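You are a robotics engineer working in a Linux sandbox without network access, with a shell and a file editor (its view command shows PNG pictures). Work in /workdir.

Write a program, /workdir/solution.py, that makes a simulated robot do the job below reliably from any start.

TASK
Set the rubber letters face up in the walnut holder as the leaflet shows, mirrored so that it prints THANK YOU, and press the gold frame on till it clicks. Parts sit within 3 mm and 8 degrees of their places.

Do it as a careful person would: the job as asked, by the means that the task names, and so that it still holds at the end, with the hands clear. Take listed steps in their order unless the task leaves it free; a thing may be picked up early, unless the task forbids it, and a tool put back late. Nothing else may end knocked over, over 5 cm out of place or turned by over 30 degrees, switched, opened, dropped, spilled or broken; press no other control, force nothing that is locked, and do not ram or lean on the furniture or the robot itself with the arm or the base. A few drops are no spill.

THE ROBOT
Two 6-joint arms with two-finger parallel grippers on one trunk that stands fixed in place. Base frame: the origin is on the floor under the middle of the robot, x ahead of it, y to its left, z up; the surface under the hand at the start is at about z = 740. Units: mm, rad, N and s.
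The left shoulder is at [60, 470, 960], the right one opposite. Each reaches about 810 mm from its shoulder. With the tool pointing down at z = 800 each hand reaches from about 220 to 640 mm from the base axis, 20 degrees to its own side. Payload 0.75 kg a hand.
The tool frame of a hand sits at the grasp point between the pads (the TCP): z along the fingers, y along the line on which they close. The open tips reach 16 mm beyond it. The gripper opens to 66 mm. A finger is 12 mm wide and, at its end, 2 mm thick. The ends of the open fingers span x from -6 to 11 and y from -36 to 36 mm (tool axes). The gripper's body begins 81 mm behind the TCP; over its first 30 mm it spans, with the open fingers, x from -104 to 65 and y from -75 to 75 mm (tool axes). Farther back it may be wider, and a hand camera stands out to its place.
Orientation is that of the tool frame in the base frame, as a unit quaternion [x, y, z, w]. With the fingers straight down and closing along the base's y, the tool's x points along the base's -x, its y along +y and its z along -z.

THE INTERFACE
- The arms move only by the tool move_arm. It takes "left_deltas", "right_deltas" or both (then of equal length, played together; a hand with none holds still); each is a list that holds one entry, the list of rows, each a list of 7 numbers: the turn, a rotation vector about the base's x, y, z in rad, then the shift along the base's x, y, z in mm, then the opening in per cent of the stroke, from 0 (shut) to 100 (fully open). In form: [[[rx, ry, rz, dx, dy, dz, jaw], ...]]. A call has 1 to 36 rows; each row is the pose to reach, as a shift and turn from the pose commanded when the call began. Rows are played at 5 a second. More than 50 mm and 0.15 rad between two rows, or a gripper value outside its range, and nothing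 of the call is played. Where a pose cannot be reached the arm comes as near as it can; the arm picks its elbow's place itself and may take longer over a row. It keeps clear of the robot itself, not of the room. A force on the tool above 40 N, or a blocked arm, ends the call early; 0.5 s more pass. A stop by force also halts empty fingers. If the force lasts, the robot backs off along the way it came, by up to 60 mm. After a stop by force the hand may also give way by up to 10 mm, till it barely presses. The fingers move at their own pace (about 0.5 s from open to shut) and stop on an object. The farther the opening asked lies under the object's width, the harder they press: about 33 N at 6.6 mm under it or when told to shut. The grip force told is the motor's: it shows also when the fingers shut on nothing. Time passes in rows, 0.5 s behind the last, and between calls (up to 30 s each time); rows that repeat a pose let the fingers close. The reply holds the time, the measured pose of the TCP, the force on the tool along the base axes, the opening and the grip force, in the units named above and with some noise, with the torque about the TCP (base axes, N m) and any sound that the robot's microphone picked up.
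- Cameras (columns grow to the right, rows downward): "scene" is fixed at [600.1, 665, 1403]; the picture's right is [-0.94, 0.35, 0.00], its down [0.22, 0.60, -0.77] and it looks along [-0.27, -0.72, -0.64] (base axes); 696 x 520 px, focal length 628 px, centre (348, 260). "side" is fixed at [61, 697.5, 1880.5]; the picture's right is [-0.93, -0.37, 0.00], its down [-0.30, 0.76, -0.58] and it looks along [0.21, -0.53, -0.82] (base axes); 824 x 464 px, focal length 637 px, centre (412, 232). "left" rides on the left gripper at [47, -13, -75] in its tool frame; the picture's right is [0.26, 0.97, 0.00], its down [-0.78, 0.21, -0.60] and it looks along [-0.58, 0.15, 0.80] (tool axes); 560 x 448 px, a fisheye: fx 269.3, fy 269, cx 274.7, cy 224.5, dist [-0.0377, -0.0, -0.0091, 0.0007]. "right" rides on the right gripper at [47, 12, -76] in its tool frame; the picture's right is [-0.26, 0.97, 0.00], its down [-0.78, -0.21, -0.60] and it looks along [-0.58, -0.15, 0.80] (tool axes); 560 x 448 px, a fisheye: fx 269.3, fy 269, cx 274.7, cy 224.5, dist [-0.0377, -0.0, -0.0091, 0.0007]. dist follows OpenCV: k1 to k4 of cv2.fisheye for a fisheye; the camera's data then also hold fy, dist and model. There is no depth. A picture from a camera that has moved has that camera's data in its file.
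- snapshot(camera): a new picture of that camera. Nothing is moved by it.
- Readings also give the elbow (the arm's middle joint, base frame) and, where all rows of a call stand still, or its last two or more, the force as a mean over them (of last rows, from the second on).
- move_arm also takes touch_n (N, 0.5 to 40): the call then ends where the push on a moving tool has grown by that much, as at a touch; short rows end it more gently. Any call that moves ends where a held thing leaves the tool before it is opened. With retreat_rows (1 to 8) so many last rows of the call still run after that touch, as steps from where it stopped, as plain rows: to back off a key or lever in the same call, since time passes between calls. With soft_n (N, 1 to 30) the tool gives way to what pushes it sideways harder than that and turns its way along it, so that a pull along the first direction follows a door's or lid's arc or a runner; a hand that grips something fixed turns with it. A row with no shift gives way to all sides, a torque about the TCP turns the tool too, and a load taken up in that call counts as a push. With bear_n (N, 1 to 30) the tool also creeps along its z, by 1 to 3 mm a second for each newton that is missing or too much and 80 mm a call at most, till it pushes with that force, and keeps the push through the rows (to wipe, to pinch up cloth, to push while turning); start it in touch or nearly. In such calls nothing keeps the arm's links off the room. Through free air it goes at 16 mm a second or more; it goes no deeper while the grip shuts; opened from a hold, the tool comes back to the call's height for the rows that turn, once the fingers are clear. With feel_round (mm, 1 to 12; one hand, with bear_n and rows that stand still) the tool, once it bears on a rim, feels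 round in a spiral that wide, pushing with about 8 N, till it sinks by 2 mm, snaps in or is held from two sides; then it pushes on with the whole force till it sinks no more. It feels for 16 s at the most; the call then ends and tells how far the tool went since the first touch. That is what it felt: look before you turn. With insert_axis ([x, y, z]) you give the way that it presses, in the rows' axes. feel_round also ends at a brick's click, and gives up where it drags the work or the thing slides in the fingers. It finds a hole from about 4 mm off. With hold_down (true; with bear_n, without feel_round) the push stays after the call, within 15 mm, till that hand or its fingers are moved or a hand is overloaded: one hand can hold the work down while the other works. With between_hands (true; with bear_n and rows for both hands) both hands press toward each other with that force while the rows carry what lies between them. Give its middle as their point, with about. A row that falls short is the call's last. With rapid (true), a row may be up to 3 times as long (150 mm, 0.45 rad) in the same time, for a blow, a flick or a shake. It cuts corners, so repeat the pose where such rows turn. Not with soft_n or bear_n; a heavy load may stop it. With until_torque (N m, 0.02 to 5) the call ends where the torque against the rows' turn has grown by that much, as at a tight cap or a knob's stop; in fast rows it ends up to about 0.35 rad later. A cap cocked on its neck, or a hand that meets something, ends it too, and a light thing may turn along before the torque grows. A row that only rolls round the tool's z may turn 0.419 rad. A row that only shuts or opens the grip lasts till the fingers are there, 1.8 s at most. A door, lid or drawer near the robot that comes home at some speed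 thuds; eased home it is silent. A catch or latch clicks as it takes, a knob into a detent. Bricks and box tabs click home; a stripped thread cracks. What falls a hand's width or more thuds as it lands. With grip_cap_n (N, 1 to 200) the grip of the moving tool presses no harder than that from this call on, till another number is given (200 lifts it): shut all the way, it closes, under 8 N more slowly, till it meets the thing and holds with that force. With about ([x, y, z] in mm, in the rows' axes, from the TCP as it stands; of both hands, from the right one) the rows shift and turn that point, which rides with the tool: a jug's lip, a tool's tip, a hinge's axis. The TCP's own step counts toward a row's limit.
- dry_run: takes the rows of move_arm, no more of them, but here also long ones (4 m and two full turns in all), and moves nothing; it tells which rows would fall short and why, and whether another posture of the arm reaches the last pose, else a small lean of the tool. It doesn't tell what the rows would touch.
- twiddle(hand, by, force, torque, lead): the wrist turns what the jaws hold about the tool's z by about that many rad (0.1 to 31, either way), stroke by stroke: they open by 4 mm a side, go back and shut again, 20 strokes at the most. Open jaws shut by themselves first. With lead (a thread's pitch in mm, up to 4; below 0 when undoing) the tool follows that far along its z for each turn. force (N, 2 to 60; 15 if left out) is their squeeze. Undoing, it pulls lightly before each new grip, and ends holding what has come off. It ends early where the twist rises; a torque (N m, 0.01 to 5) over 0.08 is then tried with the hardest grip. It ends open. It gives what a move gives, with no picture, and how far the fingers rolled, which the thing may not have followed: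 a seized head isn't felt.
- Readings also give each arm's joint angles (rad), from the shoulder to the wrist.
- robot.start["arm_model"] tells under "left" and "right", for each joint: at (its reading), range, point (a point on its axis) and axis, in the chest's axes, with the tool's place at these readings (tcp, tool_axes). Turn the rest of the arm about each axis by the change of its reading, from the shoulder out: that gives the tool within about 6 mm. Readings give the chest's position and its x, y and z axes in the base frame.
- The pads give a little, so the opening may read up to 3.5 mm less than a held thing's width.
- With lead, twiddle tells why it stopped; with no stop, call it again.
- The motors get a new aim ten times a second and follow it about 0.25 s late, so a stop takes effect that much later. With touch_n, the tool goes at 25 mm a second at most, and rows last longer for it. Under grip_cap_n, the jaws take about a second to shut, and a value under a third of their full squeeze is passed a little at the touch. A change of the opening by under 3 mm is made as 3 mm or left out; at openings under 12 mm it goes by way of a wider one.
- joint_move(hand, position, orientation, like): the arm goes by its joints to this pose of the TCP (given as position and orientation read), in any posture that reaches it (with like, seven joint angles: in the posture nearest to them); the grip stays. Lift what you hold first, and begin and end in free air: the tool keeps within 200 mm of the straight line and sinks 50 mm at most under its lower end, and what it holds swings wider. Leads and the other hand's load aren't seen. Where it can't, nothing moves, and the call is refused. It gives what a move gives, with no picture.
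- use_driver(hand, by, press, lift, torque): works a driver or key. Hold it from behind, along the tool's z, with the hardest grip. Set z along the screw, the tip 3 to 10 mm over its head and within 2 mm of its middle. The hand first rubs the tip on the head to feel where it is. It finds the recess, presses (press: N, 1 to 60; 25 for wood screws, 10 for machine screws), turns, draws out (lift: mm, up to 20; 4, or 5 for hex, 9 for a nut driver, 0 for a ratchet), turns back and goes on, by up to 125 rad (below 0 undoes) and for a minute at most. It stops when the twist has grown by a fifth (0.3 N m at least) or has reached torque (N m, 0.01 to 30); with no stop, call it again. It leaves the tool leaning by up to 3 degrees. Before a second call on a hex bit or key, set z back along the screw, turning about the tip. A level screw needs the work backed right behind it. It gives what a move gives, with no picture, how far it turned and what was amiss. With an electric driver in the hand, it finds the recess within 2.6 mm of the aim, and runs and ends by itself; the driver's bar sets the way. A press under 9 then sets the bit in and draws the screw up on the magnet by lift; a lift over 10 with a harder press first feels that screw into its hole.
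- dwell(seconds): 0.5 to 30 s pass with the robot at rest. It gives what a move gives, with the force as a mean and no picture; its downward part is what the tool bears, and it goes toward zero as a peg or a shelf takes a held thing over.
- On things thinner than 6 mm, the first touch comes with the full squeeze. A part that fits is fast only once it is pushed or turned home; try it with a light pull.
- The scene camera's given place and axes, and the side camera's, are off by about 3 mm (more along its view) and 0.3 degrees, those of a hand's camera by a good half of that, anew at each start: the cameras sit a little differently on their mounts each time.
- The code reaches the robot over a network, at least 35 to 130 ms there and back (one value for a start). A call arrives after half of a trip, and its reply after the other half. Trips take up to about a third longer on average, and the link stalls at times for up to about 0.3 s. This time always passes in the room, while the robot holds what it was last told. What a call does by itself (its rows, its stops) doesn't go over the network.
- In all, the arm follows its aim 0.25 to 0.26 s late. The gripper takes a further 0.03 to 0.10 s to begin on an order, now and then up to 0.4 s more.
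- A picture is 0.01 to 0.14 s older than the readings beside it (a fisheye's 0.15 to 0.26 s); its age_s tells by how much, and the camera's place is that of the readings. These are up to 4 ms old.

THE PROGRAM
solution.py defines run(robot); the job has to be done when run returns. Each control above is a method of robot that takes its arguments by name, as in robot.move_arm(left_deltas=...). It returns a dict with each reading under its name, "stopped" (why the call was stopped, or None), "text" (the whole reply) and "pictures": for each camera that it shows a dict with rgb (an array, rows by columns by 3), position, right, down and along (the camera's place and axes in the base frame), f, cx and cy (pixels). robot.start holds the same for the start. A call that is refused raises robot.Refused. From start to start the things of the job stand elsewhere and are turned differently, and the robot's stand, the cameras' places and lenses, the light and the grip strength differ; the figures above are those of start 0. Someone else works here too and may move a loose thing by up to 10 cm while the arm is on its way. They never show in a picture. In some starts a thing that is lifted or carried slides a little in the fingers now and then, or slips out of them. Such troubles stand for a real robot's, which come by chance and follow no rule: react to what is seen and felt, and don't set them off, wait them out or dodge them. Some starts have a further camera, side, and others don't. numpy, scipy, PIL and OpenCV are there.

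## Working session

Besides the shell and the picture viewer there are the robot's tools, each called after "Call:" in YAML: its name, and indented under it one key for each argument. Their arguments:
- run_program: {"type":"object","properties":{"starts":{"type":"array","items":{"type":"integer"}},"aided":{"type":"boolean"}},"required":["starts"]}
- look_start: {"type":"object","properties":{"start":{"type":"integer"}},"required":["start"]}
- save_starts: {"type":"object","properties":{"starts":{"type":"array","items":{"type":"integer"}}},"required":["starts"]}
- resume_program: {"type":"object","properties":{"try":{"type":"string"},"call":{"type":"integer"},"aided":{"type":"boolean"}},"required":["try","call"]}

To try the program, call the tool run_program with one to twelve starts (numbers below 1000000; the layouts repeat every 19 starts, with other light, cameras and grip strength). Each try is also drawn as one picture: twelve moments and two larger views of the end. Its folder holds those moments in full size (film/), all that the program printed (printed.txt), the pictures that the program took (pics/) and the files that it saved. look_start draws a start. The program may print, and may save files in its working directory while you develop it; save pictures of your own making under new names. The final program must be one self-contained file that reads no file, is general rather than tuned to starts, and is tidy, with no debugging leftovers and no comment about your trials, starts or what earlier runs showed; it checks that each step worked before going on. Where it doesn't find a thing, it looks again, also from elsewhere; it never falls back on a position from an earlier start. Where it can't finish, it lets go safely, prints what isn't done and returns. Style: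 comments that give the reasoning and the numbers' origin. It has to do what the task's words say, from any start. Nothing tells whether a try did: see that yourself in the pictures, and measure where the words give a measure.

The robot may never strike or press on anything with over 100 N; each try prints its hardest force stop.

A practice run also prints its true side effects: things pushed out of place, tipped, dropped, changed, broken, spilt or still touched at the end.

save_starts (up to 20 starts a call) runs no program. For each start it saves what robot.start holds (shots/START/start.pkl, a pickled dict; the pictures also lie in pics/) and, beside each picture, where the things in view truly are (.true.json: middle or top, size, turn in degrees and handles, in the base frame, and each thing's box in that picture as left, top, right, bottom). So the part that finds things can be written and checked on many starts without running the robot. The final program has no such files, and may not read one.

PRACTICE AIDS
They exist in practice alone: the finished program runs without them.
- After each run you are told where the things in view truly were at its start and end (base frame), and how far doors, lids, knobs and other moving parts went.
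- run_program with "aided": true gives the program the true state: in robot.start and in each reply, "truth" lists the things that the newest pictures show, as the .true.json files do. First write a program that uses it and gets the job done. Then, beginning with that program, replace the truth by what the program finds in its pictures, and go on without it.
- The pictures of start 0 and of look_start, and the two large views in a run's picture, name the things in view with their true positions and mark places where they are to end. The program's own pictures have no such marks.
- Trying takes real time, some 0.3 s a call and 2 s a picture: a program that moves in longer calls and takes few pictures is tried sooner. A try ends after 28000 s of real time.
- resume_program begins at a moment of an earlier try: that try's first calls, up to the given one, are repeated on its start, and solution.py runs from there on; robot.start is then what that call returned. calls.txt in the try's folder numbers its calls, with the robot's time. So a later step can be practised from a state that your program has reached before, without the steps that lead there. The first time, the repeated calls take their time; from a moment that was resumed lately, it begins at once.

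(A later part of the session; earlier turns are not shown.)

```bash
cd /workdir/dev && cat src/p1_geometry.py src/p2_fit.py
```

```text
"""Sets the rubber letters in the walnut holder and presses the gold frame on.

Lengths are in mm, angles in rad. Unless a name says otherwise, places are given in
the board's frame: its origin lies on the table under the middle of the holder, x
points away from the robot, y runs along the holder to the robot's left, z is up.
"""
import functools
import re

import cv2
import numpy as np
from scipy.spatial.transform import Rotation

DEG = np.pi / 180
UP = np.array([0., 0., 1.])
RNG = np.random.default_rng(0)

# Sizes of the kit, as measured on its parts.
TABLE_Z = 740.                      # in the base frame; the hands refine it by sight
BOARD = np.array([120., 270.])      # half sizes
BOARD_TOP = 10.
HOLDER = np.array([22., 112.])
HOLDER_TOP = 40.
POCKET = np.array([12.5, 9.5])
POCKET_DEPTH = 12.
PITCH = 23.
FRAME = np.array([25., 115.])
FRAME_HEIGHT = 14.
WINDOW = np.array([9.7, 102.])
SHEET = np.array([211., 292.])      # the leaflet's half width and its length
SHEET_LEAN = 30 * DEG


# ---------------------------------------------------------------- poses

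def rx(a):
    c, s = np.cos(a), np.sin(a)
    return np.array([[1, 0, 0], [0, c, -s], [0, s, c]])


def ry(a):
    c, s = np.cos(a), np.sin(a)
    return np.array([[c, 0, s], [0, 1, 0], [-s, 0, c]])


def rz(a):
    c, s = np.cos(a), np.sin(a)
    return np.array([[c, -s, 0], [s, c, 0], [0, 0, 1]])


def rot(vector):
    return cv2.Rodrigues(np.array(vector, float))[0]


def rotvec(R):
    return Rotation.from_matrix(R).as_rotvec()


def pose(R=None, p=(0, 0, 0)):
    T = np.eye(4)
    if R is not None:
        T[:3, :3] = R
    T[:3, 3] = p
    return T


def inv(T):
    return pose(T[:3, :3].T, -T[:3, :3].T @ T[:3, 3])


def apply(T, points):
    return np.asarray(points, float) @ T[:3, :3].T + T[:3, 3]


def shifted(T, shift):
    return pose(T[:3, :3], T[:3, 3] + shift)


def moved(T, step, pivot):
    """T after a step of six numbers: a shift, and a turn about the pivot."""
    R = rot(step[3:])
    return pose(R, pivot + step[:3] - R @ pivot) @ T


def step_between(start, end, pivot):
    """The step that `moved` needs to get from one pose to the other."""
    M = end @ inv(start)
    return np.r_[apply(M, pivot) - pivot, rotvec(M[:3, :3])]


def spread(shift, turn):
    """Covariance of a step from its standard deviations in mm and degrees."""
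    return np.diag(np.r_[np.ones(3) * shift, np.ones(3) * turn * DEG] ** 2)


def norm(v):
    return np.linalg.norm(v, axis=-1)


def unit(v):
    return v / (norm(v)[..., None] + 1e-12)


def angle(a, b):
    return np.arccos(np.clip(unit(a) @ unit(b), -1, 1))


def box(low, high, T=None):
    """A box as (pose of its middle, half sizes); its corners are given in frame T."""
    low, high = np.array(low, float), np.array(high, float)
    middle = pose(p=(low + high) / 2)
    return (middle if T is None else T @ middle), (high - low) / 2


def hidden(points, eye, boxes):
    """Which points lie behind one of the boxes, seen from the eye."""
    hit = np.zeros(len(points), bool)
    for T, half in boxes:
        start = (points - T[:3, 3]) @ T[:3, :3]
        way = (eye - points) @ T[:3, :3] + 1e-9
        a, b = (-half - start) / way, (half - start) / way
        hit |= (np.minimum(np.maximum(a, b).min(1), 1)
                > np.maximum(np.minimum(a, b).max(1), 0))
    return hit


def distances(points, boxes):
    """Signed distance of each point from the nearest of the boxes."""
    T, half = np.array([b[0] for b in boxes]), np.array([b[1] for b in boxes])
    d = np.abs((points - T[:, None, :3, 3]) @ T[:, :3, :3]) - half[:, None]
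    return (norm(np.maximum(d, 0)) + np.minimum(d.max(-1), 0)).min(0)
# ---------------------------------------------------------------- pictures

# Edges are judged on the logarithm of the colour, so that the light cancels out.
# BRIGHT parts the walnut from what is round it, WARM (red over blue) the board from
# the table, GOLD (green over blue) the frame from the board. ANY takes a change of
# colour in either sense, for the pale blocks, which stand before all of these, and
# PALE the border of what has their colour: coarser, but not misled by grain or shadow.
BRIGHT, WARM, GOLD, ANY, PALE = range(5)
FEATURES = np.array([[1 / 3, 1 / 3, 1 / 3], [1, 0, -1], [0, 1, -1]], np.float32)
CONTRAST = np.array([0.25, 0.25, 0.35, 0.10, 0.4], np.float32)    # that of a clear edge


def sample(image, uv):
    """Bilinear values of an image at any array of pixel places; zero outside it."""
    flat = uv.reshape(-1, 2).astype(np.float32)
    grid = np.r_[flat, np.zeros((1024 - len(flat) % 1024, 2), np.float32)]
    values = cv2.remap(image, grid.reshape(-1, 1024, 2), None, cv2.INTER_LINEAR)
    return values.reshape(len(grid), -1)[:len(flat)].reshape(uv.shape[:-1] + image.shape[2:])


def blur(image, sigma):
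    return cv2.GaussianBlur(image, (0, 0), sigma)


def ramp(values, zero, one):
    return np.clip((values - zero) / (one - zero), 0, 1)


def slopes(image):
    return cv2.Sobel(image, -1, 1, 0) / 8, cv2.Sobel(image, -1, 0, 1) / 8


class Lens:
    """Maps between points in a camera's frame and its pixels."""

    def __init__(self, picture):
        self.f = np.array([picture["f"], picture.get("fy", picture["f"])])
        self.centre = np.array([picture["cx"], picture["cy"]])
        self.dist = picture.get("dist")
        self.size = np.array(picture["rgb"].shape[1::-1])

    def stretch(self, theta):
        t, k = theta * theta, self.dist
        return 1 + t * (k[0] + t * (k[1] + t * (k[2] + t * k[3])))

    def pixels(self, X):
        if self.dist is None:
            return X[..., :2] / np.maximum(X[..., 2:], 1) * self.f + self.centre
        r = np.hypot(X[..., 0], X[..., 1]) + 1e-9
        theta = np.minimum(np.arctan2(r, X[..., 2]), 1.5)
        return X[..., :2] * (theta * self.stretch(theta) / r)[..., None] * self.f + self.centre

    def rays(self, uv):
        x = (np.asarray(uv, float) - self.centre) / self.f
        if self.dist is None:
            return unit(np.concatenate([x, np.ones_like(x[..., :1])], -1))
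        r = theta = norm(x)
        for _ in range(8):
            theta = r / self.stretch(theta)
        return np.concatenate([unit(x) * np.sin(theta)[..., None], np.cos(theta)[..., None]], -1)

    def frame_mask(self):
        """The pixels that show the room: a fisheye's picture is a disc."""
        mask = np.zeros(self.size[::-1], np.float32)
        mask[3:-3, 3:-3] = 1
        if self.dist is not None:
            v, u = np.indices(mask.shape)
            mask[np.hypot(u - self.centre[0], v - self.centre[1]) > self.size[0] / 2 - 9] = 0
        return mask


def camera_pose(picture):
    axes = np.array([picture["right"], picture["down"], picture["along"]]).T
    return pose(Rotation.from_matrix(axes).as_matrix(), picture["position"])


def beyond_board(points):
    return (np.abs(points[..., :2]) - BOARD).max(-1)


class View:
    """A picture, the pose T of its camera, and a mask of the pixels that count."""

    def __init__(self, picture, T):
        self.lens = Lens(picture)
        self.T = T
        self.rgb = picture["rgb"].astype(np.float32)
        self.log = np.log(self.rgb + 10)        # the 10 keeps the grain of black down
        self.mask = self.lens.frame_mask()
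        self.placed = False         # whether the board in it has confirmed T
        self.fields = {}

    @property
    def eye(self):
        return self.T[:3, 3]

    def project(self, points):
        return self.lens.pixels((points - self.eye) @ self.T[:3, :3])

    def sees(self, points):
        return sample(self.mask, self.project(points)) > 0.99

    def on_plane(self, uv, z):
        rays = self.lens.rays(uv) @ self.T[:3, :3].T
        return self.eye + rays * ((z - self.eye[2]) / np.minimum(rays[..., 2], -1e-3))[..., None]

    def pale(self):
        """How much each pixel has a block's colour. In red over blue, the blocks lie 0.2
        to 0.6 of the way from table to board; a glaring one outshines the table."""
        colour = blur(self.log, 0.8) @ np.float32([FEATURES[WARM], [1, -1, 0], FEATURES[BRIGHT]]).T
        points = grid(np.arange(-170, 140, 8.), np.arange(-310, 295, 8.), [BOARD_TOP / 2])
        points = points[self.sees(points)]
        values = sample(colour, self.project(points))
        board, table = (values[beyond_board(points) * side > 6] for side in (-1, 1))
        apart = np.array([0.58, 0.22, -0.2])    # board less table, if one is out of view
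        board = np.median(board if len(board) > 12 else np.r_[board, table + apart], 0)
        table = np.median(table, 0) if len(table) > 12 else board - apart
        warm, red, bright = np.moveaxis(colour - table, -1, 0)
        warm, red = warm / max((board - table)[0], 0.2), red / max((board - table)[1], 0.1)
        # Well off the board the floor may show. It is as warm as a block, but redder.
        pixels = np.indices(self.lens.size // 8).T * 8 + 3.5
        floor = ramp(beyond_board(self.on_plane(pixels, 0)), 20, 30)
        floor = cv2.resize(floor, tuple(self.lens.size)) * ramp(red, 0.35, 0.55)
        return np.float32(np.maximum(ramp(warm, 0.08, 0.17), ramp(bright, 0.1, 0.2))
                          * ramp(warm, 0.76, 0.6) * (1 - floor))

    def field(self, kind, sigma):
        """Edge vectors of one kind, about 1 long on a clear edge, spread over sigma
        pixels. For ANY the angle is doubled, so that the sense drops out."""
        if (kind, 0) not in self.fields:
            if kind == ANY:
                gx, gy = slopes(blur(self.log, 0.7))
                a, b = (gx * gx - gy * gy).mean(2), 2 * (gx * gy).mean(2)
                size = np.sqrt(np.hypot(a, b))
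            else:
                a, b = slopes(blur(-self.pale if kind == PALE else self.log @ FEATURES[kind], 1.0))
                size = np.hypot(a, b)
            size = (size * 3.5 / CONTRAST[kind]) ** 2       # an edge is 3.5 pixels wide
            scale = size / (1 + size) * self.mask / (np.hypot(a, b) + 1e-9)
            self.fields[kind, 0] = np.dstack([a * scale, b * scale])
        if (kind, sigma) not in self.fields:
            spread_out = blur(self.fields[kind, 0], sigma)
            self.fields[kind, sigma] = spread_out * np.float32(np.hypot(1, sigma / 1.8))
        return self.fields[kind, sigma]


# ---------------------------------------------------------------- fitting outlines

# An outline is an array with a row for each sample along a thing's edges: the point,
# the edge's direction, the side on which the feature is higher, its kind, a weight.
POINT, ALONG, SIDE, KIND, WEIGHT = slice(0, 3), slice(3, 6), slice(6, 9), 9, 10


def edge(a, b, side, kind, gap, weight=1., trim=1.2):
    """Samples about `gap` apart from a to b, kept `trim` away from the corners."""
    a, b = np.array(a, float), np.array(b, float)
    length = norm(b - a)
    count = max(1, round((length - 2 * trim) / gap))
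    s = trim + (np.arange(count) + 0.5) / count * (length - 2 * trim)
    along = (b - a) / length
    return np.c_[a + s[:, None] * along, np.tile(np.r_[along, side, kind, weight], (count, 1))]


def box_outline(low, high, eye, kind, sense, gap, foot=1., crease=0.):
    """The silhouette of a box; sense is 1 where the feature is higher outside. Its
    foot edges, and the creases under its lit top, get weights of their own."""
    ends = np.array([low, high], float)
    rows = []
    for axis in range(3):
        i, j = (axis + 1) % 3, (axis + 2) % 3
        for a, b in ((0, 0), (0, 1), (1, 0), (1, 1)):
            start, out = ends[0].copy(), np.zeros(3)
            start[i], start[j], out[i], out[j] = ends[a, i], ends[b, j], 2 * a - 1, 2 * b - 1
            end = start.copy()
            end[axis] = high[axis]
            facing = (eye - start) * out > 0
            if facing[i] != facing[j]:
                rows.append(edge(start, end, out * sense, kind, gap,
                                 foot if out[2] < 0 else 1.))
            elif facing[i] and crease and out[2] > 0:
                rows.append(edge(start, end, UP - out, BRIGHT, gap, crease))
    return np.concatenate(rows)


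def linearise(view, outline, T, pivot):
    """Pixels, their normals, their derivatives by a step of T, and pixels per mm."""
    points = apply(T, outline[:, POINT])
    uv = view.project(points)
    J = np.stack([view.project(points + d * 0.01) - uv for d in np.eye(3)], -1) / 0.01
    along = np.einsum("nij,nj->ni", J, outline[:, ALONG] @ T[:3, :3].T)
    side = np.einsum("nij,nj->ni", J, outline[:, SIDE] @ T[:3, :3].T)
    normal = unit(np.c_[along[:, 1], -along[:, 0]])
    normal *= np.where((normal * side).sum(1) < 0, -1, 1)[:, None]
    return uv, normal, np.concatenate([J, np.cross((points - pivot)[:, None], J)], -1), norm(along)


def response(view, uv, normal, kind, sigma):
    """How well the picture's edges agree with samples of one kind, from 0 to 1."""
    if kind == ANY:
        x, y = normal[..., 0], normal[..., 1]
        normal = np.stack([x * x - y * y, 2 * x * y], -1)
    return np.maximum((sample(view.field(kind, sigma), uv) * normal).sum(-1), 0)


def search(view, outline_at, start, pivot, cov, sigmas=(8, 5, 3, 2), count=600):
    """The pose near `start` whose outline best meets the picture's edges: random
    steps drawn from cov, the best of which are bred on ever sharper edges."""
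    info = np.linalg.inv(cov)
    steps, T = np.zeros((1, 6)), start
    for level, sigma in enumerate(sigmas):
        outline = outline_at(T, view.eye)
        uv, normal, J, scale = linearise(view, outline, T, pivot)
        near = np.flatnonzero((np.abs(uv - view.lens.size / 2) < view.lens.size / 2 + 15).all(1))
        if len(near) < 8:
            return T
        near = RNG.permutation(near)[:300]
        outline, uv, normal, J = outline[near], uv[near], normal[near], J[near]
        weight = outline[:, WEIGHT] * np.minimum(scale[near], 1)
        here = step_between(start, T, pivot)
        across = np.einsum("ni,nij->nj", normal, J)
        metric = across.T @ across / len(across)
        for turn, reach in enumerate((0.8, 0.8, 0.4)):
            if level == turn == 0:
                new = RNG.multivariate_normal(np.zeros(6), cov, 5 * count)
            else:
                jitter = np.linalg.inv(2 * info + metric / (sigma * reach) ** 2)
                new = (steps[RNG.integers(len(steps), size=count)]
                       + RNG.normal(size=(count, 6)) @ np.linalg.cholesky(jitter).T)
            steps = np.r_[steps, new]
            score = -0.5 * np.einsum("ni,ij,nj->n", steps, info, steps)
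            for kind in np.unique(outline[:, KIND]).astype(int):
                i = outline[:, KIND] == kind
                shift = ((steps - here) @ J[i].reshape(-1, 6).T).reshape(len(steps), -1, 2)
                score += response(view, uv[i] + shift, normal[i], kind, sigma) @ weight[i]
            steps = steps[np.argsort(-score)[:20]]
        T = moved(start, steps[0], pivot)
    return T


def agreement(view, outline, R, places, sigma):
    """For each place, the weight of the outline, turned by R, that meets an edge there."""
    points = (outline[:, POINT] @ R.T) + places[:, None]
    uv = view.project(points)
    along = view.project(points + outline[:, ALONG] @ R.T) - uv
    side = view.project(points + outline[:, SIDE] @ R.T) - uv
    normal = unit(along[..., ::-1] * [1, -1])
    normal *= np.sign((normal * side).sum(-1))[..., None]
    weight = outline[:, WEIGHT] * np.minimum(norm(along), 1)
    kinds = outline[:, KIND]
    return sum((response(view, uv[:, kinds == kind], normal[:, kinds == kind], int(kind), sigma)
                * weight[:, kinds == kind]).sum(1) for kind in np.unique(kinds))


def grid(*axes):
    return np.stack(np.meshgrid(*axes, indexing="ij"), -1).reshape(-1, len(axes))


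def sweep(views, outline, places, yaws, sigma, count=4):
    """The level poses, of all these, at which an outline fits best: at most one for
    each yaw, the best first."""
    best = []
    for yaw in yaws:
        score = sum(agreement(view, outline, rz(yaw), places, sigma) for view in views)
        best.append((score.max(), pose(rz(yaw), places[score.argmax()])))
    return [T for _, T in sorted(best, key=lambda pair: -pair[0])[:count]]


def find_edges(view, uv, normal, kinds, reach):
    """Offset along each normal to the nearest fitting edge, and its clarity (0 to 1)."""
    t = np.arange(-reach - 1.5, reach + 1.6, 0.5)
    along = np.c_[-normal[:, 1], normal[:, 0]]
    profile = sum(sample(view.rgb, (uv + s * along)[:, None] + t[:, None] * normal[:, None])
                  for s in (-1.2, 0, 1.2)) / 3
    log = np.log(profile + 10)
    change = log[:, 4:] - log[:, :-4]
    signed = np.einsum("ntc,nc->nt", change, FEATURES[np.minimum(kinds, GOLD)])
    signed = np.where((kinds == ANY)[:, None], norm(change) / 3 ** 0.5, signed)
    clarity = np.tanh(1.5 * signed / CONTRAST[kinds][:, None])
    # The blur mixes plain colours, not logarithms: the edge lies at their steepest.
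    steep, t = norm(profile[:, 4:] - profile[:, :-4]), t[2:-2]
    peak = (steep[:, 1:-1] >= steep[:, :-2]) & (steep[:, 1:-1] > steep[:, 2:])
    merit = np.where(peak, (clarity * np.exp(-0.5 * (t / reach) ** 2))[:, 1:-1], -1)
    rows, best = np.arange(len(uv)), merit.argmax(1) + 1
    a, b, c = (steep[rows, best + k] for k in (-1, 0, 1))
    good = merit.max(1) > 0.15
    offset = np.where(good, t[best] + 0.25 * (a - c) / np.minimum(a - 2 * b + c, -1e-6), 0)
    good &= sample(view.mask, uv + normal * offset[:, None]) > 0.99
    return offset, np.where(good, clarity[rows, best], 0)


class Fit:
    """A fitted pose T; `info` is what the pictures tell about a step from it, `seen`
    the weight of the outline in view and `share` the part of that found there."""

    def __init__(self, T, info, seen, share):
        self.T, self.info, self.seen, self.share = T, info, seen, share


def refine(views, outline_at, T, start, pivot, cov, reaches=(4, 3, 2, 2)):
    """Robust least squares from T on edges found to a fraction of a pixel, with a
    prior of covariance cov about `start`."""
    prior = np.linalg.inv(cov)
    for reach in reaches:
        parts = []
        for view in views:
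            outline = outline_at(T, view.eye)
            outline = outline[view.sees(apply(T, outline[:, POINT]))]
            if len(outline):
                uv, normal, J, scale = linearise(view, outline, T, pivot)
                offset, clarity = find_edges(view, uv, normal, outline[:, KIND].astype(int), reach)
                parts.append(np.c_[np.einsum("ni,nij->nj", normal, J), offset, clarity,
                                   outline[:, WEIGHT] * np.minimum(scale, 1)])
        if not parts:
            return Fit(T, np.zeros((6, 6)), 0., 0.)
        rows = np.concatenate(parts)
        A, (offset, clarity, weight) = rows[:, :6], rows[:, 6:].T
        pull, step = prior @ step_between(start, T, pivot), np.zeros(6)
        for _ in range(5):
            agree = clarity / (1 + ((offset - A @ step) / (0.4 * reach)) ** 2) ** 2
            weighted = A.T * (agree * weight)
            step = np.linalg.solve(weighted @ A + prior, weighted @ offset - pull)
        T = moved(T, step, pivot)
    return Fit(T, weighted @ A, weight.sum(), agree @ weight / (weight.sum() + 1e-9))


def fit_outline(view, outline_at, start, pivot, cov, sigmas=(8, 5, 3, 2), count=300):
    T = search(view, outline_at, start, pivot, cov, sigmas, count)
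    return refine([view], outline_at, T, start, pivot, cov)
```

```bash
cd /workdir/dev && cat src/p6_blocks.py src/p7_find.py; cat spy.py data.py sh.sh
```

```text
# ---------------------------------------------------------------- the letter blocks

# A block's frame lies under its foot, with z toward the rubber and y to the letter's top.
FOOT = np.array([[-9., -12, 0], [9, 12, 16]])
HEAD = np.array([[-8.9, -8.95, 16], [8.9, 8.95, 26.5]])
BLOCK_TOP = 28.                     # the letter stands 1.5 mm proud of the head
MIDDLE = np.array([0., 0, 14])
CORNERS = np.array([[x, y, z] for part in (FOOT, HEAD + [[0, 0, 0], [0, 0, 1.5]])
                    for x in part[:, 0] for y in part[:, 1] for z in part[:, 2]])
HALF_TURN = pose(rz(np.pi))


def arc(a, b, start, end, y=0.):
    t = np.linspace(start, end, 1 + abs(end - start) // 15) * DEG
    return np.c_[a * np.cos(t), y + b * np.sin(t)].tolist()


def mirrored(half):
    return half + [[-x, y] for x, y in half[::-1]]


# The faces in the leaflet's order from right to left, traced from close pictures:
# polygons that run anticlockwise round the black.
GLYPHS = {
    "T": [mirrored([[1.5, -6.3], [1.5, 3.95], [5.45, 3.95], [5.45, 6.3]])],
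    "H": [mirrored([[2.5, -0.8], [2.5, -6.3], [5.45, -6.3], [5.45, 6.3], [2.5, 6.3],
                    [2.5, 1.6]])],
    "A": [mirrored([[2.25, -3.1], [3.3, -6.3], [6.2, -6.3], [1.5, 6.3]]),
          [[0, 2.6], [1.3, -0.8], [-1.3, -0.8]]],
    "N": [[[-5.4, -6.3], [-2.3, -6.3], [2.75, 1.7], [2.75, -6.3], [5.4, -6.3], [5.4, 6.3],
           [2.3, 6.3], [-2.75, -1.7], [-2.75, 6.3], [-5.4, 6.3]]],
    "K": [[[5.35, -6.3], [5.35, 6.3], [2.5, 6.3], [2.5, 1.3], [-2.7, 6.3], [-6, 6.3],
           [-0.8, 0.8], [-6.4, -6.3], [-3.1, -6.3], [1.1, -1], [2.5, -2.2], [2.5, -6.3]]],
    "leaf": [[[-3.1, 6.3], [-5.1, 2.8], [-4.9, 1.4], [-6.6, -0.2], [-4.8, -2.8], [-4.5, -4.1],
              [-0.8, -4.9], [-0.4, -7.7], [0.6, -7.7], [0.6, -4.2], [1.5, -3.5], [4.6, -2.7],
              [6.4, 1.7], [4.7, 2.3], [4.6, 3.8], [3, 5.5], [0.7, 4.5], [-0.5, 5.6]]],
    "Y": [mirrored([[1.5, -6.3], [1.5, -0.9], [5.8, 6.3], [2.7, 6.3], [0.1, 1.7]])],
    "O": [arc(6.5, 6.5, 0, 345), arc(3.45, 4.1, 345, 0)],
    "U": [arc(5.55, 5.2, 180, 360, -1.2) + [[5.55, 6.3], [2.75, 6.3]]
          + arc(2.75, 2.75, 360, 180, -1.2) + [[-2.75, 6.3], [-5.55, 6.3]]],
}
LETTERS = list(GLYPHS)
EITHER_WAY = ("N", "O")             # the same after a half turn


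@functools.lru_cache(None)
def glyph_edges(letter):
    rows = []
    for polygon in GLYPHS[letter]:
        corners = np.c_[polygon, np.full(len(polygon), BLOCK_TOP)]
        for a, b in zip(corners, np.roll(corners, -1, 0)):
            if norm(b - a) > 1.2:
                out = np.cross(unit(b - a), UP)         # the tracing took in 0.12 mm of blur
                rows.append(edge(a - 0.12 * out, b - 0.12 * out, out, BRIGHT, 1.5, 0.7, 0.5))
    return np.concatenate(rows)


def body_edges():
    """Samples on all edges of a block, with the normals of the two faces that meet there."""
    profile = np.array([[12, 0], [12, 16], [8.95, 16], [8.95, 26.5]])
    profile = np.r_[profile, profile[::-1] * [-1, 1]]
    ring = [np.c_[np.full(8, x), profile] for x in (-8.95, 8.95)]
    after = np.roll(ring[0], -1, 0)
    faces = np.cross(unit(after - ring[0]), [1, 0, 0])
    rows = []
    for k in range(8):
        parts = [(ring[0][k], ring[1][k], faces[k - 1])]
        parts += [(r[k], r[(k + 1) % 8], np.array([x, 0, 0])) for r, x in zip(ring, (-1, 1))]
        for a, b, face in parts:
            e = edge(a, b, face + faces[k], ANY, 2.5, trim=0.8)
            rows.append(np.c_[e, np.tile(np.r_[face, faces[k]], (len(e), 1))])
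    return np.concatenate(rows)


BODY_EDGES = body_edges()


def block_boxes(T=None, grow=0.):
    return [box(FOOT[0] - grow, FOOT[1] + grow, T), box(HEAD[0] - grow, HEAD[1] + grow, T)]


def glyph_outline(letter, eye):
    """The raised letter shows its base on the eye's side and its top on the other."""
    glyph = glyph_edges(letter).copy()
    glyph[glyph[:, SIDE] @ eye > 0, 2] = HEAD[1, 2]
    return glyph


def block_outline(T, eye, letter=None, blockers=()):
    """What the eye sees of a block with pose T. Creases count less than the silhouette."""
    own = apply(inv(T), eye)
    to_eye = own - BODY_EDGES[:, POINT]
    facing = sum((to_eye * BODY_EDGES[:, k:k + 3]).sum(1) > 0 for k in (11, 14))
    outline = BODY_EDGES[facing > 0, :11]
    outline[:, WEIGHT] = np.where(facing[facing > 0] == 1, 1, 0.3)
    outline = outline[~hidden(outline[:, POINT], own, block_boxes(grow=-0.15))]
    if letter and unit(own - BLOCK_TOP * UP)[2] > 0.35:
        outline = np.r_[outline, glyph_outline(letter, own)]
    return outline[~hidden(apply(T, outline[:, POINT]), eye, blockers)]


def seat(slot):
    """A block's pose in its pocket: the letter's top points away from the robot."""
    return pose(rz(-np.pi / 2), pocket_place(slot) - POCKET_DEPTH * UP)


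@functools.lru_cache(None)
def seated_face(slot):
    """The rim of a seated block's face; it has play, so it counts less than a pocket."""
    return rim(apply(seat(slot), HEAD[1, 2] * UP), HEAD[1, :2], ANY, 1, 4, 0.4)


def seated_glyph(slot, eye):
    T = seat(slot)
    glyph = glyph_outline(LETTERS[slot], apply(inv(T), eye))
    return np.c_[apply(T, glyph[:, POINT]), glyph[:, ALONG] @ T[:3, :3].T,
                 glyph[:, SIDE] @ T[:3, :3].T, glyph[:, KIND:]]
# ---------------------------------------------------------------- finding blocks

REGION = np.array([[-208, -376], [205, 320]])   # the free table round the board


def ground_at(points, grounds):
    """The height of the table, or of the highest of the boxes, under each point."""
    height = np.zeros(points.shape[:-1])
    for T, half in grounds:
        over = (np.abs((points[..., :2] - T[:2, 3]) @ T[:2, :2]) < half[:2]).all(-1)
        height = np.where(over, np.maximum(height, T[2, 3] + half[2]), height)
    return height


def sharpness(view, points):
    """Pixels per mm at the points."""
    return view.lens.f[0] / norm(points - view.eye)


def pale_spots(views, grounds, blockers):
    """Places 11 mm above the ground that have a block's colour from all sides, while
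    their surroundings have not, with that contrast; the clearest first."""
    xs, ys = np.arange(-232, 230, 3.), np.arange(-400, 345, 3.)
    points = grid(xs, ys, [0.])
    points[:, 2] = ground_at(points, grounds) + 11
    total, weight = np.zeros((2, len(points)))
    for view in views:
        seen = view.sees(points) & ~hidden(points, view.eye, blockers)
        trust = seen * np.minimum(sharpness(view, points), 1.5) ** 2
        total += trust * np.log(0.15 + 0.85 * sample(blur(view.pale, 1.5), view.project(points)))
        weight += trust
    pale = np.float32(np.exp((total - 0.5) / (weight + 0.25))).reshape(len(xs), len(ys))
    pale = blur(pale, 1.5)
    # Against the palest pair of opposite neighbours 22 mm off, a long edge shows none.
    pairs = [(np.roll(pale, way, (0, 1)) + np.roll(pale, np.negative(way), (0, 1))) / 2
             for way in ((7, 0), (7, 3), (5, 5), (3, 7), (0, 7), (-3, 7), (-5, 5), (-7, 3))]
    contrast = (pale - np.max(pairs, 0)).ravel()
    contrast[(points[:, :2] < REGION[0]).any(1) | (points[:, :2] > REGION[1]).any(1)] = 0
    spots = []
    while contrast.max() > 0.12 and len(spots) < 16:
        spots.append((points[contrast.argmax()], contrast.max()))
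        contrast[norm(points[:, :2] - spots[-1][0][:2]) < 19] = 0
    return spots


def best_views(views, point, blockers, count):
    """The sharpest of the views that show the whole of a block at this point."""
    round_it = point + grid([-9, 9], [-9, 9], [-4, 12])
    views = [view for view in views if view.sees(round_it).all()
             and not hidden(round_it[1::2], view.eye, blockers).any()]
    return sorted(views, key=lambda view: -sharpness(view, point))[:count]


@functools.lru_cache(None)
def glyph_picture(letter):
    """The middle 17 mm of a face at 2 pixels per mm, x down and y across."""
    fine = np.full((136, 136), 255, np.uint8)
    cv2.fillPoly(fine, [np.int32(np.round((np.array(polygon)[:, ::-1] + 8.5) * 128 - 8))
                        for polygon in GLYPHS[letter]], 0, shift=4)
    return blur(np.float32(cv2.resize(fine, (34, 34), interpolation=cv2.INTER_AREA)), 1.3)


def read_face(views, T, yaws, slack):
    """Which letter lies on top of a block near pose T, within `slack` mm and turned by
    one of the yaws: the correlation with the pictures, the letter and its pose."""
    steps = np.arange(-8.25 - slack, 8.3 + slack, 0.5)
    face = grid(steps, steps, [BLOCK_TOP - 0.5]).reshape(len(steps), len(steps), 3)
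    top = apply(T, BLOCK_TOP * UP)
    trust = np.array([(sharpness(view, top) * unit(view.eye - top) @ T[:3, 2]) ** 2
                      for view in views])
    best = (0., None, T)
    for yaw in yaws:
        turned = T @ pose(rz(yaw))
        patches = [sample(view.rgb, view.project(apply(turned, face))).mean(-1) for view in views]
        for letter in LETTERS:
            match = sum(w * cv2.matchTemplate(patch, glyph_picture(letter), cv2.TM_CCOEFF_NORMED)
                        for w, patch in zip(trust / trust.sum(), patches))
            if match.max() > best[0]:
                shift = np.array(np.unravel_index(match.argmax(), match.shape)) / 2 - slack
                best = (match.max(), letter, turned @ pose(p=[*shift, 0]))
    return best


def fit_block(views, T, letter, blockers, cov, reaches=(4, 3, 2, 2)):
    return refine(views, lambda T, eye: block_outline(T, eye, letter, blockers),
                  T, T, apply(T, MIDDLE), cov, reaches)


def right_way_up(views, T, letter):
    """An H differs from its half turn only by its bar, 0.4 mm above its stems' middle."""
    if letter != "H":
        return T
    ys, height = np.arange(-8, 8.1, 0.25), 0
    for view in views:
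        for sign, xs in ((1, [-1, 0, 1]), (-1, [-4.5, -4, -3.5, 3.5, 4, 4.5])):
            strip = apply(T, grid(xs, ys, [BLOCK_TOP - 0.7])).reshape(len(xs), -1, 3)
            grey = sample(view.rgb, view.project(strip)).mean((0, 2))
            dark = ramp(grey - grey.min(), 0.7 * np.ptp(grey) + 1e-6, 0.3 * np.ptp(grey))
            height += sign * (dark @ ys) / dark.sum()
    return T if height > 0 else T @ HALF_TURN


def levels(point, grounds):
    """The heights on which a block near this point may rest, a pocket's floor included."""
    heights = set(ground_at(point + grid([-8, 8], [-8, 8], [0]), grounds))
    return heights | {HOLDER_TOP - POCKET_DEPTH} if HOLDER_TOP in heights else heights


class Block:
    """A loose block: its pose, and its letter or None while that has not been read."""

    def __init__(self, T, letter):
        self.T, self.letter = T, letter
        self.inspected = False      # from close by, from three sides

    @property
    def middle(self):
        return apply(self.T, MIDDLE)


def find_upright(views, point, grounds, blockers):
    """The block that stands face up near the point, if one does. The right letter
    correlates by about 0.9, anything else by 0.7 at the most."""
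    match, letter, T = max((read_face(views, pose(p=[*point[:2], z]), np.arange(36) * 10 * DEG, 7)
                            for z in levels(point, grounds)), key=lambda found: found[0])
    if match < 0.8:
        return None
    turns = range(0, 180, 15) if letter == "O" else (0,)    # only its foot tells an O's turn
    fit = max((fit_block(views, T @ pose(rz(turn * DEG)), letter, blockers,
                         spread([2, 2, 1], [1, 1, 6])) for turn in turns), key=lambda f: f.share)
    return Block(right_way_up(views, fit.T, letter), letter) if fit.share > 0.5 else None


# How a block can rest on the level: on its foot, its letter, a flat side, a stepped
# side, and that side's two edges (16 degrees on). Against something else, it leans anyhow.
RESTING = (np.eye(3), rx(np.pi), ry(np.pi / 2), rx(np.pi / 2), rx(106.2 * DEG))
LEANING = [turn(a * DEG) for turn in (rx, ry) for a in (25, 60, 125, 155)] + [
    rx(a * DEG) @ rz(b * DEG) for a in (30, 70, 110, 150) for b in (45, 135)]


def set_down(R, places, grounds):
    """The origins of a block, turned by R, that rests with its middle over each place."""
    points = (BODY_EDGES[::2, POINT] - MIDDLE) @ R.T
    height = (ground_at(places[:, None] + points, grounds) - points[:, 2]).max(1)
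    return np.c_[places[:, :2], height] - R @ MIDDLE


def silhouette_score(views, T, places, blockers, blur_mm):
    """How well a block's silhouette meets the border of the pale, for each origin."""
    total = weight = 0
    for view in views:
        outline = block_outline(T, view.eye, None, blockers)
        outline = outline[outline[:, WEIGHT] == 1]
        outline[:, KIND] = PALE
        sigma = float(np.ceil(blur_mm * sharpness(view, T[:3, 3])))
        if len(outline):
            total += agreement(view, outline, T[:3, :3], places, sigma)
            weight += len(outline) * min(sharpness(view, T[:3, 3]), 1)
    return total / (weight + 10) + np.zeros(len(places))


def face_darkness(views, T):
    """How much darker the darkest third of the letter's face is than its brightest,
    in the view that faces it best; None if none does."""
    top = apply(T, BLOCK_TOP * UP)
    view = max(views, key=lambda view: unit(view.eye - top) @ T[:3, 2])
    if unit(view.eye - top) @ T[:3, 2] < 0.3:
        return None
    face = apply(T, grid(np.arange(-6.5, 7), np.arange(-6.5, 7), [BLOCK_TOP - 0.5]))
    return np.ptp(np.percentile(sample(view.log, view.project(face)).mean(-1), (15, 85)))


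def judge(views, T, blockers):
    """How well a block with this pose explains the views: 1 or more if it is right.
    Each view may be a millimetre off, so the outline settles in each by itself."""
    score = 0
    for view in views:
        fit = fit_block([view], T, None, blockers, spread(0.8, 0.7), (4, 2, 2))
        score += fit.share + silhouette_score([view], fit.T, fit.T[None, :3, 3], blockers, 0.5)[0]
    darkness = face_darkness(views, T)      # a letter makes about 1.2, a bare face 0.1
    return score / len(views) + (0 if darkness is None else 0.3 * ramp(darkness, 0.3, 0.8) - 0.15)


def find_lying(views, point, grounds, blockers):
    """The block that lies anyhow near the point, and how well it fits."""
    places = point + grid(np.arange(-14, 15, 3.5), np.arange(-14, 15, 3.5), [0])
    found = []
    for tilts, count, cov, bonus in ((RESTING, 12, spread([2, 2, 0.7], [1.5, 1.5, 8]), 0.08),
                                     (LEANING, 8, spread(2, 12), 0.)):
        guesses = []
        for R in (rz(yaw * DEG) @ tilt for tilt in tilts for yaw in range(0, 360, 15)):
            origins = set_down(R, places, grounds)
            score = silhouette_score(views, pose(R, np.median(origins, 0)), origins, blockers, 1.4)
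            guesses.append((score.max(), pose(R, origins[score.argmax()])))
        for _, T in sorted(guesses, key=lambda guess: -guess[0])[:count]:
            T = fit_block(views, T, None, blockers, cov, (6, 4, 3, 2, 2)).T
            found.append((judge(views, T, blockers) + bonus, T))
    score, T = max(found, key=lambda pair: pair[0])
    facing = [view for view in views if unit(view.eye - T[:3, 3]) @ T[:3, 2] > 0.55]
    if facing:
        match, letter, read = read_face(facing, T, (0, np.pi), 2)
        if match > 0.8:
            T = fit_block(views, T @ pose(inv(T)[:3, :3] @ read[:3, :3]), letter, blockers,
                          spread(1.5, 3)).T
            return Block(right_way_up(facing, T, letter), letter if T[2, 2] > 0.5 else None), score
    return Block(T, None), score
import pickle, traceback, time, builtins
np.set_printoptions(precision=1, suppress=True, linewidth=200)
LOG=[]; SPY=None
OUT=open('out.txt','w')
def say(*a): builtins.print(SPY.n if SPY else 0,*a,file=OUT,flush=True)
def print(*a): say('PRINT',*a)
NAMES=dict(zip(LETTERS,['letter t block','letter h block','letter a block','letter n block','letter k block','maple leaf block','letter y block','letter o block','letter u block']))
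class Spy:
    def __init__(s,r): s.r=r; s.start=r.start; s.Refused=r.Refused; s.truth={}; s.take(r.start); s.n=0
    def take(s,o):
        for t in o.get('truth') or []: s.truth[t['name']]=t
    def __getattr__(s,n):
        def f(**k):
            o=getattr(s.r,n)(**k); s.take(o); s.last=o; s.n+=1
            for l in o.get('text','').split('\n'):
                if any(w in l.lower() for w in ('sound','click','thud','heard','short')): say('   SOUND',l[:200])
            if o.get('stopped'): say('   STOPPED',str(o['stopped'])[:200])
            return o
        return f
def wrap(cls,name,after=None,before=None):
    old=getattr(cls,name) if isinstance(cls,type) else cls[name]
    def new(*a,**k):
        b=before(*a,**k) if before else None
        r=old(*a,**k)
        if after: after(r,b,*a,**k)
        return r
    if isinstance(cls,type): setattr(cls,name,new)
    else: cls[name]=new
def ps(T): return f"{apply(T,MIDDLE).round()} z{T[:3,2].round(2).tolist()} yaw{np.arctan2(T[1,0],T[0,0])/DEG:.0f}"
def ds(a,b,p):
    d=step_between(a,b,p); return f"{d[:3]} {d[3:]/DEG}"
def after_look(v,b,job,arm):
    v.n=SPY.n
    LOG.append(('look',SPY.n,arm.hand,v.T,arm.tool,arm.width,v.placed,arm.q,job.load and job.load.G,dict(SPY.truth),set(job.scene.seated),job.scene.frame,job.scene.leaflet,[(k.letter,k.T) for k in job.scene.blocks]))
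    d=norm(step_between(b,arm.tool,apply(b,PAD))[:3])
    if not v.placed or d>2.5: say('     look',arm.hand,'placed' if v.placed else 'NOT PLACED','%.1f'%d)
wrap(Job,'look',after_look,lambda job,arm:arm.tool)
def after_rebuild(r,t,sc,views):
    say('scene %.0fs'%(time.process_time()-t),'views',len(views),'seated',sorted(sc.seated),'frame',sc.frame is not None and sc.frame[:3,3],'leaflet',sc.leaflet is not None and sc.leaflet[:2,3],'doubt',[p[:2].tolist() for p in sc.doubtful],'|',' '.join(str(b.letter) if b.T[2,2]>.98 else f'{b.letter}:{ps(b.T)}' for b in sc.blocks))
wrap(Scene,'rebuild',after_rebuild,lambda *a:time.process_time())
wrap(globals(),'find_lying',lambda r,b,views,p,*a:say('     lying',[getattr(v,'n',0) for v in views],p,'%.2f'%r[1],r[0].letter,ps(r[0].T)))
wrap(Planner,'next_hop',lambda h,t,pl:say('plan',pl.block.letter,ps(pl.block.T),'%.0fs'%(time.process_time()-t),'holds',len(pl.holds),*([] if h is None else ['->',h.arm.hand,'w%d'%h.grip.width,'tilts %.0f %.0f'%tuple(np.arccos(-(T@h.grip.tool)[2,2])/DEG for T in (pl.block.T,h.target)),'cost %.1f'%h.cost,'SEAT' if h.final else ps(h.target)])),lambda *a:time.process_time())
wrap(Job,'pick',lambda r,b,job,arm,load,T,bl:say('  picked: calls',SPY.n-b,'grip',ds(inv(load.grip.tool),job.load.G,PAD),'w',arm.width),lambda *a:SPY.n)
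wrap(Arm,'set_jaw',lambda r,b,arm,w: w==0 and not 15.5<arm.width<18 and say('     shut on',arm.width))
wrap(Job,'look_at_load',lambda r,b,job,arm:say('  load',ds(b,job.load.G,PAD)),lambda job,arm:job.load.G)
wrap(Job,'feed',lambda r,b,job,arm,target:say('  feed',r,'calls',SPY.n-b,'at',(arm.tool@job.load.G-target)[:3,3],'F',np.array(arm.reply[arm.hand+'_force'])),lambda *a:SPY.n)
def after_play(way,b,arm,goals,hold=1):
    LOG.append(('play',SPY.n,arm.hand,b,np.array(goals),arm.aim,arm.q,arm.tool,arm.reply[arm.hand+'_force']))
wrap(Arm,'play',after_play,lambda arm,*a,**k:arm.q.copy())
def after_jaw(r,b,arm,w):
    if w==0: LOG.append(('jaw',SPY.n,arm.hand,arm.tool,arm.width))
wrap(Arm,'set_jaw',after_jaw)
def truth_of(name):
    t=[x for k,x in SPY.truth.items() if name in k]; h=[x for k,x in SPY.truth.items() if 'holder' in k]
    return (np.array(t[0]['centre'])-[*h[0]['centre'][:2],740],t[0].get('tilt'),t[0].get('foot_top_z')) if t and h else ''
wrap(Job,'look_at_frame',lambda r,b,job,arm:say('  frame h %.1f'%r,apply(arm.tool@job.load.G,[0,0,7]),rotvec((arm.tool@job.load.G)[:3,:3]@(rz(0) if (arm.tool@job.load.G)[0,0]>0 else rz(np.pi)))/DEG,'true',*truth_of('frame')))
wrap(Arm,'push',lambda r,b,arm,p,n:say('  push',n,apply(arm.tool,p),arm.reply[arm.hand+'_force']))
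wrap(Job,'press_frame',lambda r,b,job:say('pressed',SPY.n-b),lambda job:SPY.n)
wrap(Job,'lay_frame',lambda r,b,job:say('laid',job.scene.frame[:3,3],'%.1f'%frame_height(job.scene.frame)))
wrap(Job,'check_holder',lambda r,b,job:say('holder',job.missing(),job.scene.frame is not None and (job.scene.frame[:3,3],round(frame_height(job.scene.frame),1))))
go=run
def run(robot):
    global SPY
    SPY=Spy(robot)
    if robot.start['time']>5 and SPY.truth:
        def init(s,old=Scene.__init__):
            old(s); s.seated={k for k,l in enumerate(LETTERS) if abs(SPY.truth.get(NAMES[l],{'centre':[0,0,0]})['centre'][2]-782)<2}
        Scene.__init__=init
    try: go(SPY)
    except Exception: say(traceback.format_exc()); builtins.print('EXC')
    finally: say('END cpu %.0f'%time.process_time()); pickle.dump(LOG,open('log.pkl','wb'))
from core import *
import pickle,glob,json
np.set_printoptions(precision=2, suppress=True, linewidth=170)
def picture(d,n,cam):
    f=f'{d}/pics/{n:03d}_{cam}'; p=json.load(open(f+'.json')); p['rgb']=cv2.imread(f+'.png')[:,:,::-1]; return p
def folder(run,st): return glob.glob(f'/workdir/runs/{run}_start{st}*')[0] if not glob.glob(f'/workdir/runs/{run}_start{st}') else f'/workdir/runs/{run}_start{st}'
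def getlog(run,st): return pickle.load(open(folder(run,st)+'/log.pkl','rb'))
def getview(run,st,n,log=None):
    looks=[e for e in log or getlog(run,st) if e[0]=='look']
    k=[e[1] for e in looks].index(n); e=looks[k]
    files=sorted(glob.glob(folder(run,st)+'/pics/*.png'),key=lambda f:int(f.split('/')[-1].split('_')[0]))
    f=[f for f in files if f.endswith(('left.png','right.png'))][k-len(looks)]
    assert e[2] in f
    v=View(picture(folder(run,st),int(f.split('/')[-1].split('_')[0]),e[2]),e[3]); mask_fingers(v,e[4],e[5])
    v.n,v.hand,v.tool,v.width,v.placed,v.q,v.G,v.truth=n,e[2],e[4],e[5],e[6],e[7],e[8],e[9]
    sc=Scene(); sc.seated,sc.frame,sc.leaflet=e[10:13]; sc.blocks=[Block(T,l) for l,T in e[13]]; v.scene=sc
    return v
def load(run,st):
    log=pickle.load(open(f'/workdir/runs/{run}_start{st}/log.pkl','rb'))
    base=log[0][2]; L=[]
    for e in log:
        if e[0]=='look':
            v=View(e[3],e[4]); mask_fingers(v,e[5],e[6]); v.hand=e[1]; v.tag=e[2]; v.tool=e[5]; v.share=e[7]; v.truth=e[8]; v.st=st; v.base=base; L.append(v)
    return log,L
def crop(v,c,mm=26,size=200):
    u=v.project(np.array([c],float))[0]; k=size/2/(mm*v.lens.f[0]/norm(c-v.eye))
    M=np.array([[k,0,size/2-k*u[0]],[0,k,size/2-k*u[1]]])
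    return cv2.warpAffine(v.rgb[:,:,::-1].astype(np.uint8),M,(size,size),flags=cv2.INTER_CUBIC),M
def full(v): return v.rgb[:,:,::-1].astype(np.uint8).copy(),np.eye(2,3)
def dots(imM,v,P,col=(0,0,255)):
    im,M=imM
    for u in v.project(P): cv2.circle(im,tuple(np.int32(M@[*u,1])),1,col,-1)
    return imM
def sheet(ims,n,name='/tmp/t.png'):
    ims=list(ims)+[ims[0]*0]*(-len(ims)%n)
    cv2.imwrite(name,np.vstack([np.hstack(ims[k:k+n]) for k in range(0,len(ims),n)]))

def looks(run,st,a,b,log=None):
    log=log or getlog(run,st)
    return [getview(run,st,e[1],log) for e in log if e[0]=='look' and a<=e[1]<=b]
#!/bin/bash
# summary of a run: sh.sh 015
for d in /workdir/runs/$1_start*; do echo "== $d"; grep -E "PRINT|SOUND|STOPPED|shut on 2|feed False|Traceback|Error|NOT PLACED|holder|laid|frame h|push|pressed|END" $d/out.txt | grep -v "shut on 49" | cut -c1-${2:-130} | head -${3:-30}; done
```

```bash
cd /workdir/dev && grep -n -E "plan|lying|PRINT" ../runs/016_start10/out.txt | cut -c1-170 | head -24; cat plantest.py; ls
```

```text
6:30      lying [19, 22, 28] [-145.  188.   11.] 1.19 None [-144.  191.    9.] z[-1.0, 0.1, 0.0] yaw163
7:30      lying [28, 30, 13] [  77. -286.   11.] 0.99 None [  73. -289.    9.] z[-0.58, -0.81, 0.02] yaw-166
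9:30 plan T [-103.  225.   25.] z[-0.0, 0.0, 1.0] yaw-78 1s holds 41 -> left w18 tilts 0 0 cost 0.3 [-92.  20.  24.] z[0.0, 0.0, 1.0] yaw-30
12:42 plan T [-93.  20.  24.] z[-0.0, 0.0, 1.0] yaw-30 0s holds 74 -> right w18 tilts 0 0 cost 0.1 SEAT
18:70      lying [70, 65, 67] [-143.8  191.4    8.8] 1.22 None [-143.  192.    9.] z[-0.99, 0.12, -0.0] yaw59
20:78      lying [76, 78, 73] [  72.8 -289.2    9.3] 1.04 None [  73. -289.   10.] z[-0.58, -0.81, 0.01] yaw-66
21:78 plan None [-143.  192.    9.] z[-0.99, 0.12, -0.0] yaw59 1s holds 10 -> left w24 tilts 9 9 cost 1.7 [-92.  20.  19.] z[-1.0, 0.0, 0.0] yaw180
25:98      lying [96, 93, 98] [-91.5  19.2  19.3] 1.36 None [-91.  18.  19.] z[-1.0, 0.01, -0.0] yaw-162
26:98 plan None [  73. -289.   10.] z[-0.58, -0.81, 0.01] yaw-66 0s holds 0
27:98 plan None [  73. -289.   10.] z[-0.58, -0.81, 0.01] yaw-66 1s holds 8 -> right w24 tilts 10 9 cost 2.9 [-92. -40.  19.] z[-1.0, 0.0, 0.0] yaw180
28:111 PRINT Looking again: the fingers do not get hold of a part.
29:134      lying [121, 123, 130] [  74. -286.   11.] 1.04 None [  73. -289.   10.] z[-0.6, -0.8, 0.1] yaw-120
30:134      lying [128, 115, 117] [-91.  14.  21.] 1.30 None [-91.  18.  19.] z[-1.0, 0.01, 0.01] yaw142
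32:143      lying [137, 143, 140] [  72.8 -289.3   10.1] 1.15 None [  73. -290.    9.] z[-0.58, -0.82, 0.01] yaw-63
33:149      lying [145, 149, 147] [-90.8  18.4  19.5] 1.48 None [-91.  18.  19.] z[-1.0, 0.0, -0.01] yaw160
34:149 plan None [  73. -290.    9.] z[-0.58, -0.82, 0.01] yaw-63 0s holds 0
35:149 plan None [  73. -290.    9.] z[-0.58, -0.82, 0.01] yaw-63 1s holds 7 -> right w24 tilts 1 0 cost 2.6 [-92. -40.  19.] z[-1.0, 0.0, 0.0] yaw180
36:162 PRINT Looking again: the fingers do not get hold of a part.
37:185      lying [172, 174, 170] [  77. -289.   11.] 1.29 None [  73. -290.    9.] z[-0.58, -0.82, 0.0] yaw164
38:185      lying [181, 172] [ 14. 314.  11.] 0.34 None [ 15. 318.  13.] z[-0.0, 0.01, -1.0] yaw180
40:193      lying [188, 190, 193] [  73.1 -290.3    8.9] 1.07 None [  73. -290.    9.] z[-0.61, -0.8, 0.01] yaw-140
41:193 plan None [  73. -290.    9.] z[-0.61, -0.8, 0.01] yaw-140 0s holds 0
42:193 plan None [  73. -290.    9.] z[-0.61, -0.8, 0.01] yaw-140 1s holds 7 -> right w24 tilts 1 0 cost 1.9 [-92.  20.  19.] z[-1.0, 0.0, 0.0] yaw180
43:206 PRINT Looking again: the fingers do not get hold of a part.
# plans all hops of all layouts on ideal arms
from data import *
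from lay import layout,NAMES
import time,sys
class Ideal(Arm):
    def __init__(s,hand,base):
        s.hand,s.base=hand,base; s.errors=ERROR_MEAN.copy(); s.rest=np.eye(4)
        s.mount=pose(np.array([[.26*(1 if hand=='left' else -1),.97,0],[-.78,.21*(1 if hand=='left' else -1),-.6],[-.58,.15*(1 if hand=='left' else -1),.8]]).T,[47,-13 if hand=='left' else 12,-75])
def make(st):
    tr,H=layout(st); base=pose(p=-H); arms=[Ideal(h,base) for h in ('left','right')]
    sc=Scene(); F=tr['gold retaining frame']; sc.frame=pose(rz((F['yaw']+90)*DEG),F['centre']-H-[0,0,7])
    L=tr.get('leaflet'); sc.leaflet=pose(rz((L['yaw']+90)*DEG),(L['centre']-H-[96.3,0,0])*[1,1,0]) if L else pose(p=[160,-40,0])
    for l,n in NAMES.items():
        t=tr[n]; c=t['centre']-H; tilt={0:np.eye(3),90:ry(np.pi/2) if c[2]<10 else rx(np.pi/2),107:RESTING[4],180:RESTING[1],28:rx(.49)}[t['tilt']]
        R=rz(t['yaw']*DEG if t['tilt']==0 else RNG.random()*6.28)@tilt; b=Block(pose(R,c-R@MIDDLE),l if t['tilt']<40 else None); b.true=l; sc.blocks.append(b)
    return sc,arms
if __name__=='__main__':
  for st in map(int,sys.argv[1:]):
    sc,arms=make(st); s=''; t0=time.time()
    for slot,l in enumerate(LETTERS):
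        b=[b for b in sc.blocks if b.true==l][0]; s+=f' {l}:'
        for k in range(5):
            h=Planner(sc,arms,b).next_hop()
            if h is None: h=Planner(sc,arms,b,2.5).next_hop(); s+='SQ'
            if h is None: s+='FAIL'; break
            s+=h.arm.hand[0]+'%.0f/%.0f'%tuple(np.arccos(-(T@h.grip.tool)[2,2])/DEG for T in (b.T,h.target))+('' if h.final else '>')
            if h.final: break
            R=min((rz(y*DEG)@t for t in (*RESTING[:4],rx(-np.pi/2),ry(-np.pi/2)) for y in range(0,360,30)),key=lambda R:norm(rotvec(R.T@h.target[:3,:3])))
            b.T=pose(R,set_down(R,apply(h.target,MIDDLE)[None],[BOARD_BOX])[0]); b.letter=l if R[2,2]>.9 else None
        sc.blocks.remove(b); sc.seated.add(slot)
    print(st,'%.0fs'%(time.time()-t0),s,flush=True)
__pycache__
b0.py
b1.py
b2.py
base0.py
blocks0.pkl
build.py
c0.py
c1.py
c2.py
c3.py
c4.py
c5.py
c6.py
c7.py
core.py
data.py
e1.py
e2.py
ed.py
f0.py
f1.py
f2.py
f3.py
f4.py
f5.py
g0.py
g1.py
g2.py
glyphs0.pkl
k0.py
k1.py
k2.py
k3.py
k4.py
l0.py
lay.py
loc0.pkl
plantest.py
s0.py
scene0.pkl
sh.sh
spy.py
src
t1.py
t2.py
t3.py
t4.py
t5.py
t6.py
t7.py
t8.py
v0.py
v1.py
v2.py
v3.py
vis0.py
x1.py
x2.py
x3.py
x4.py
```

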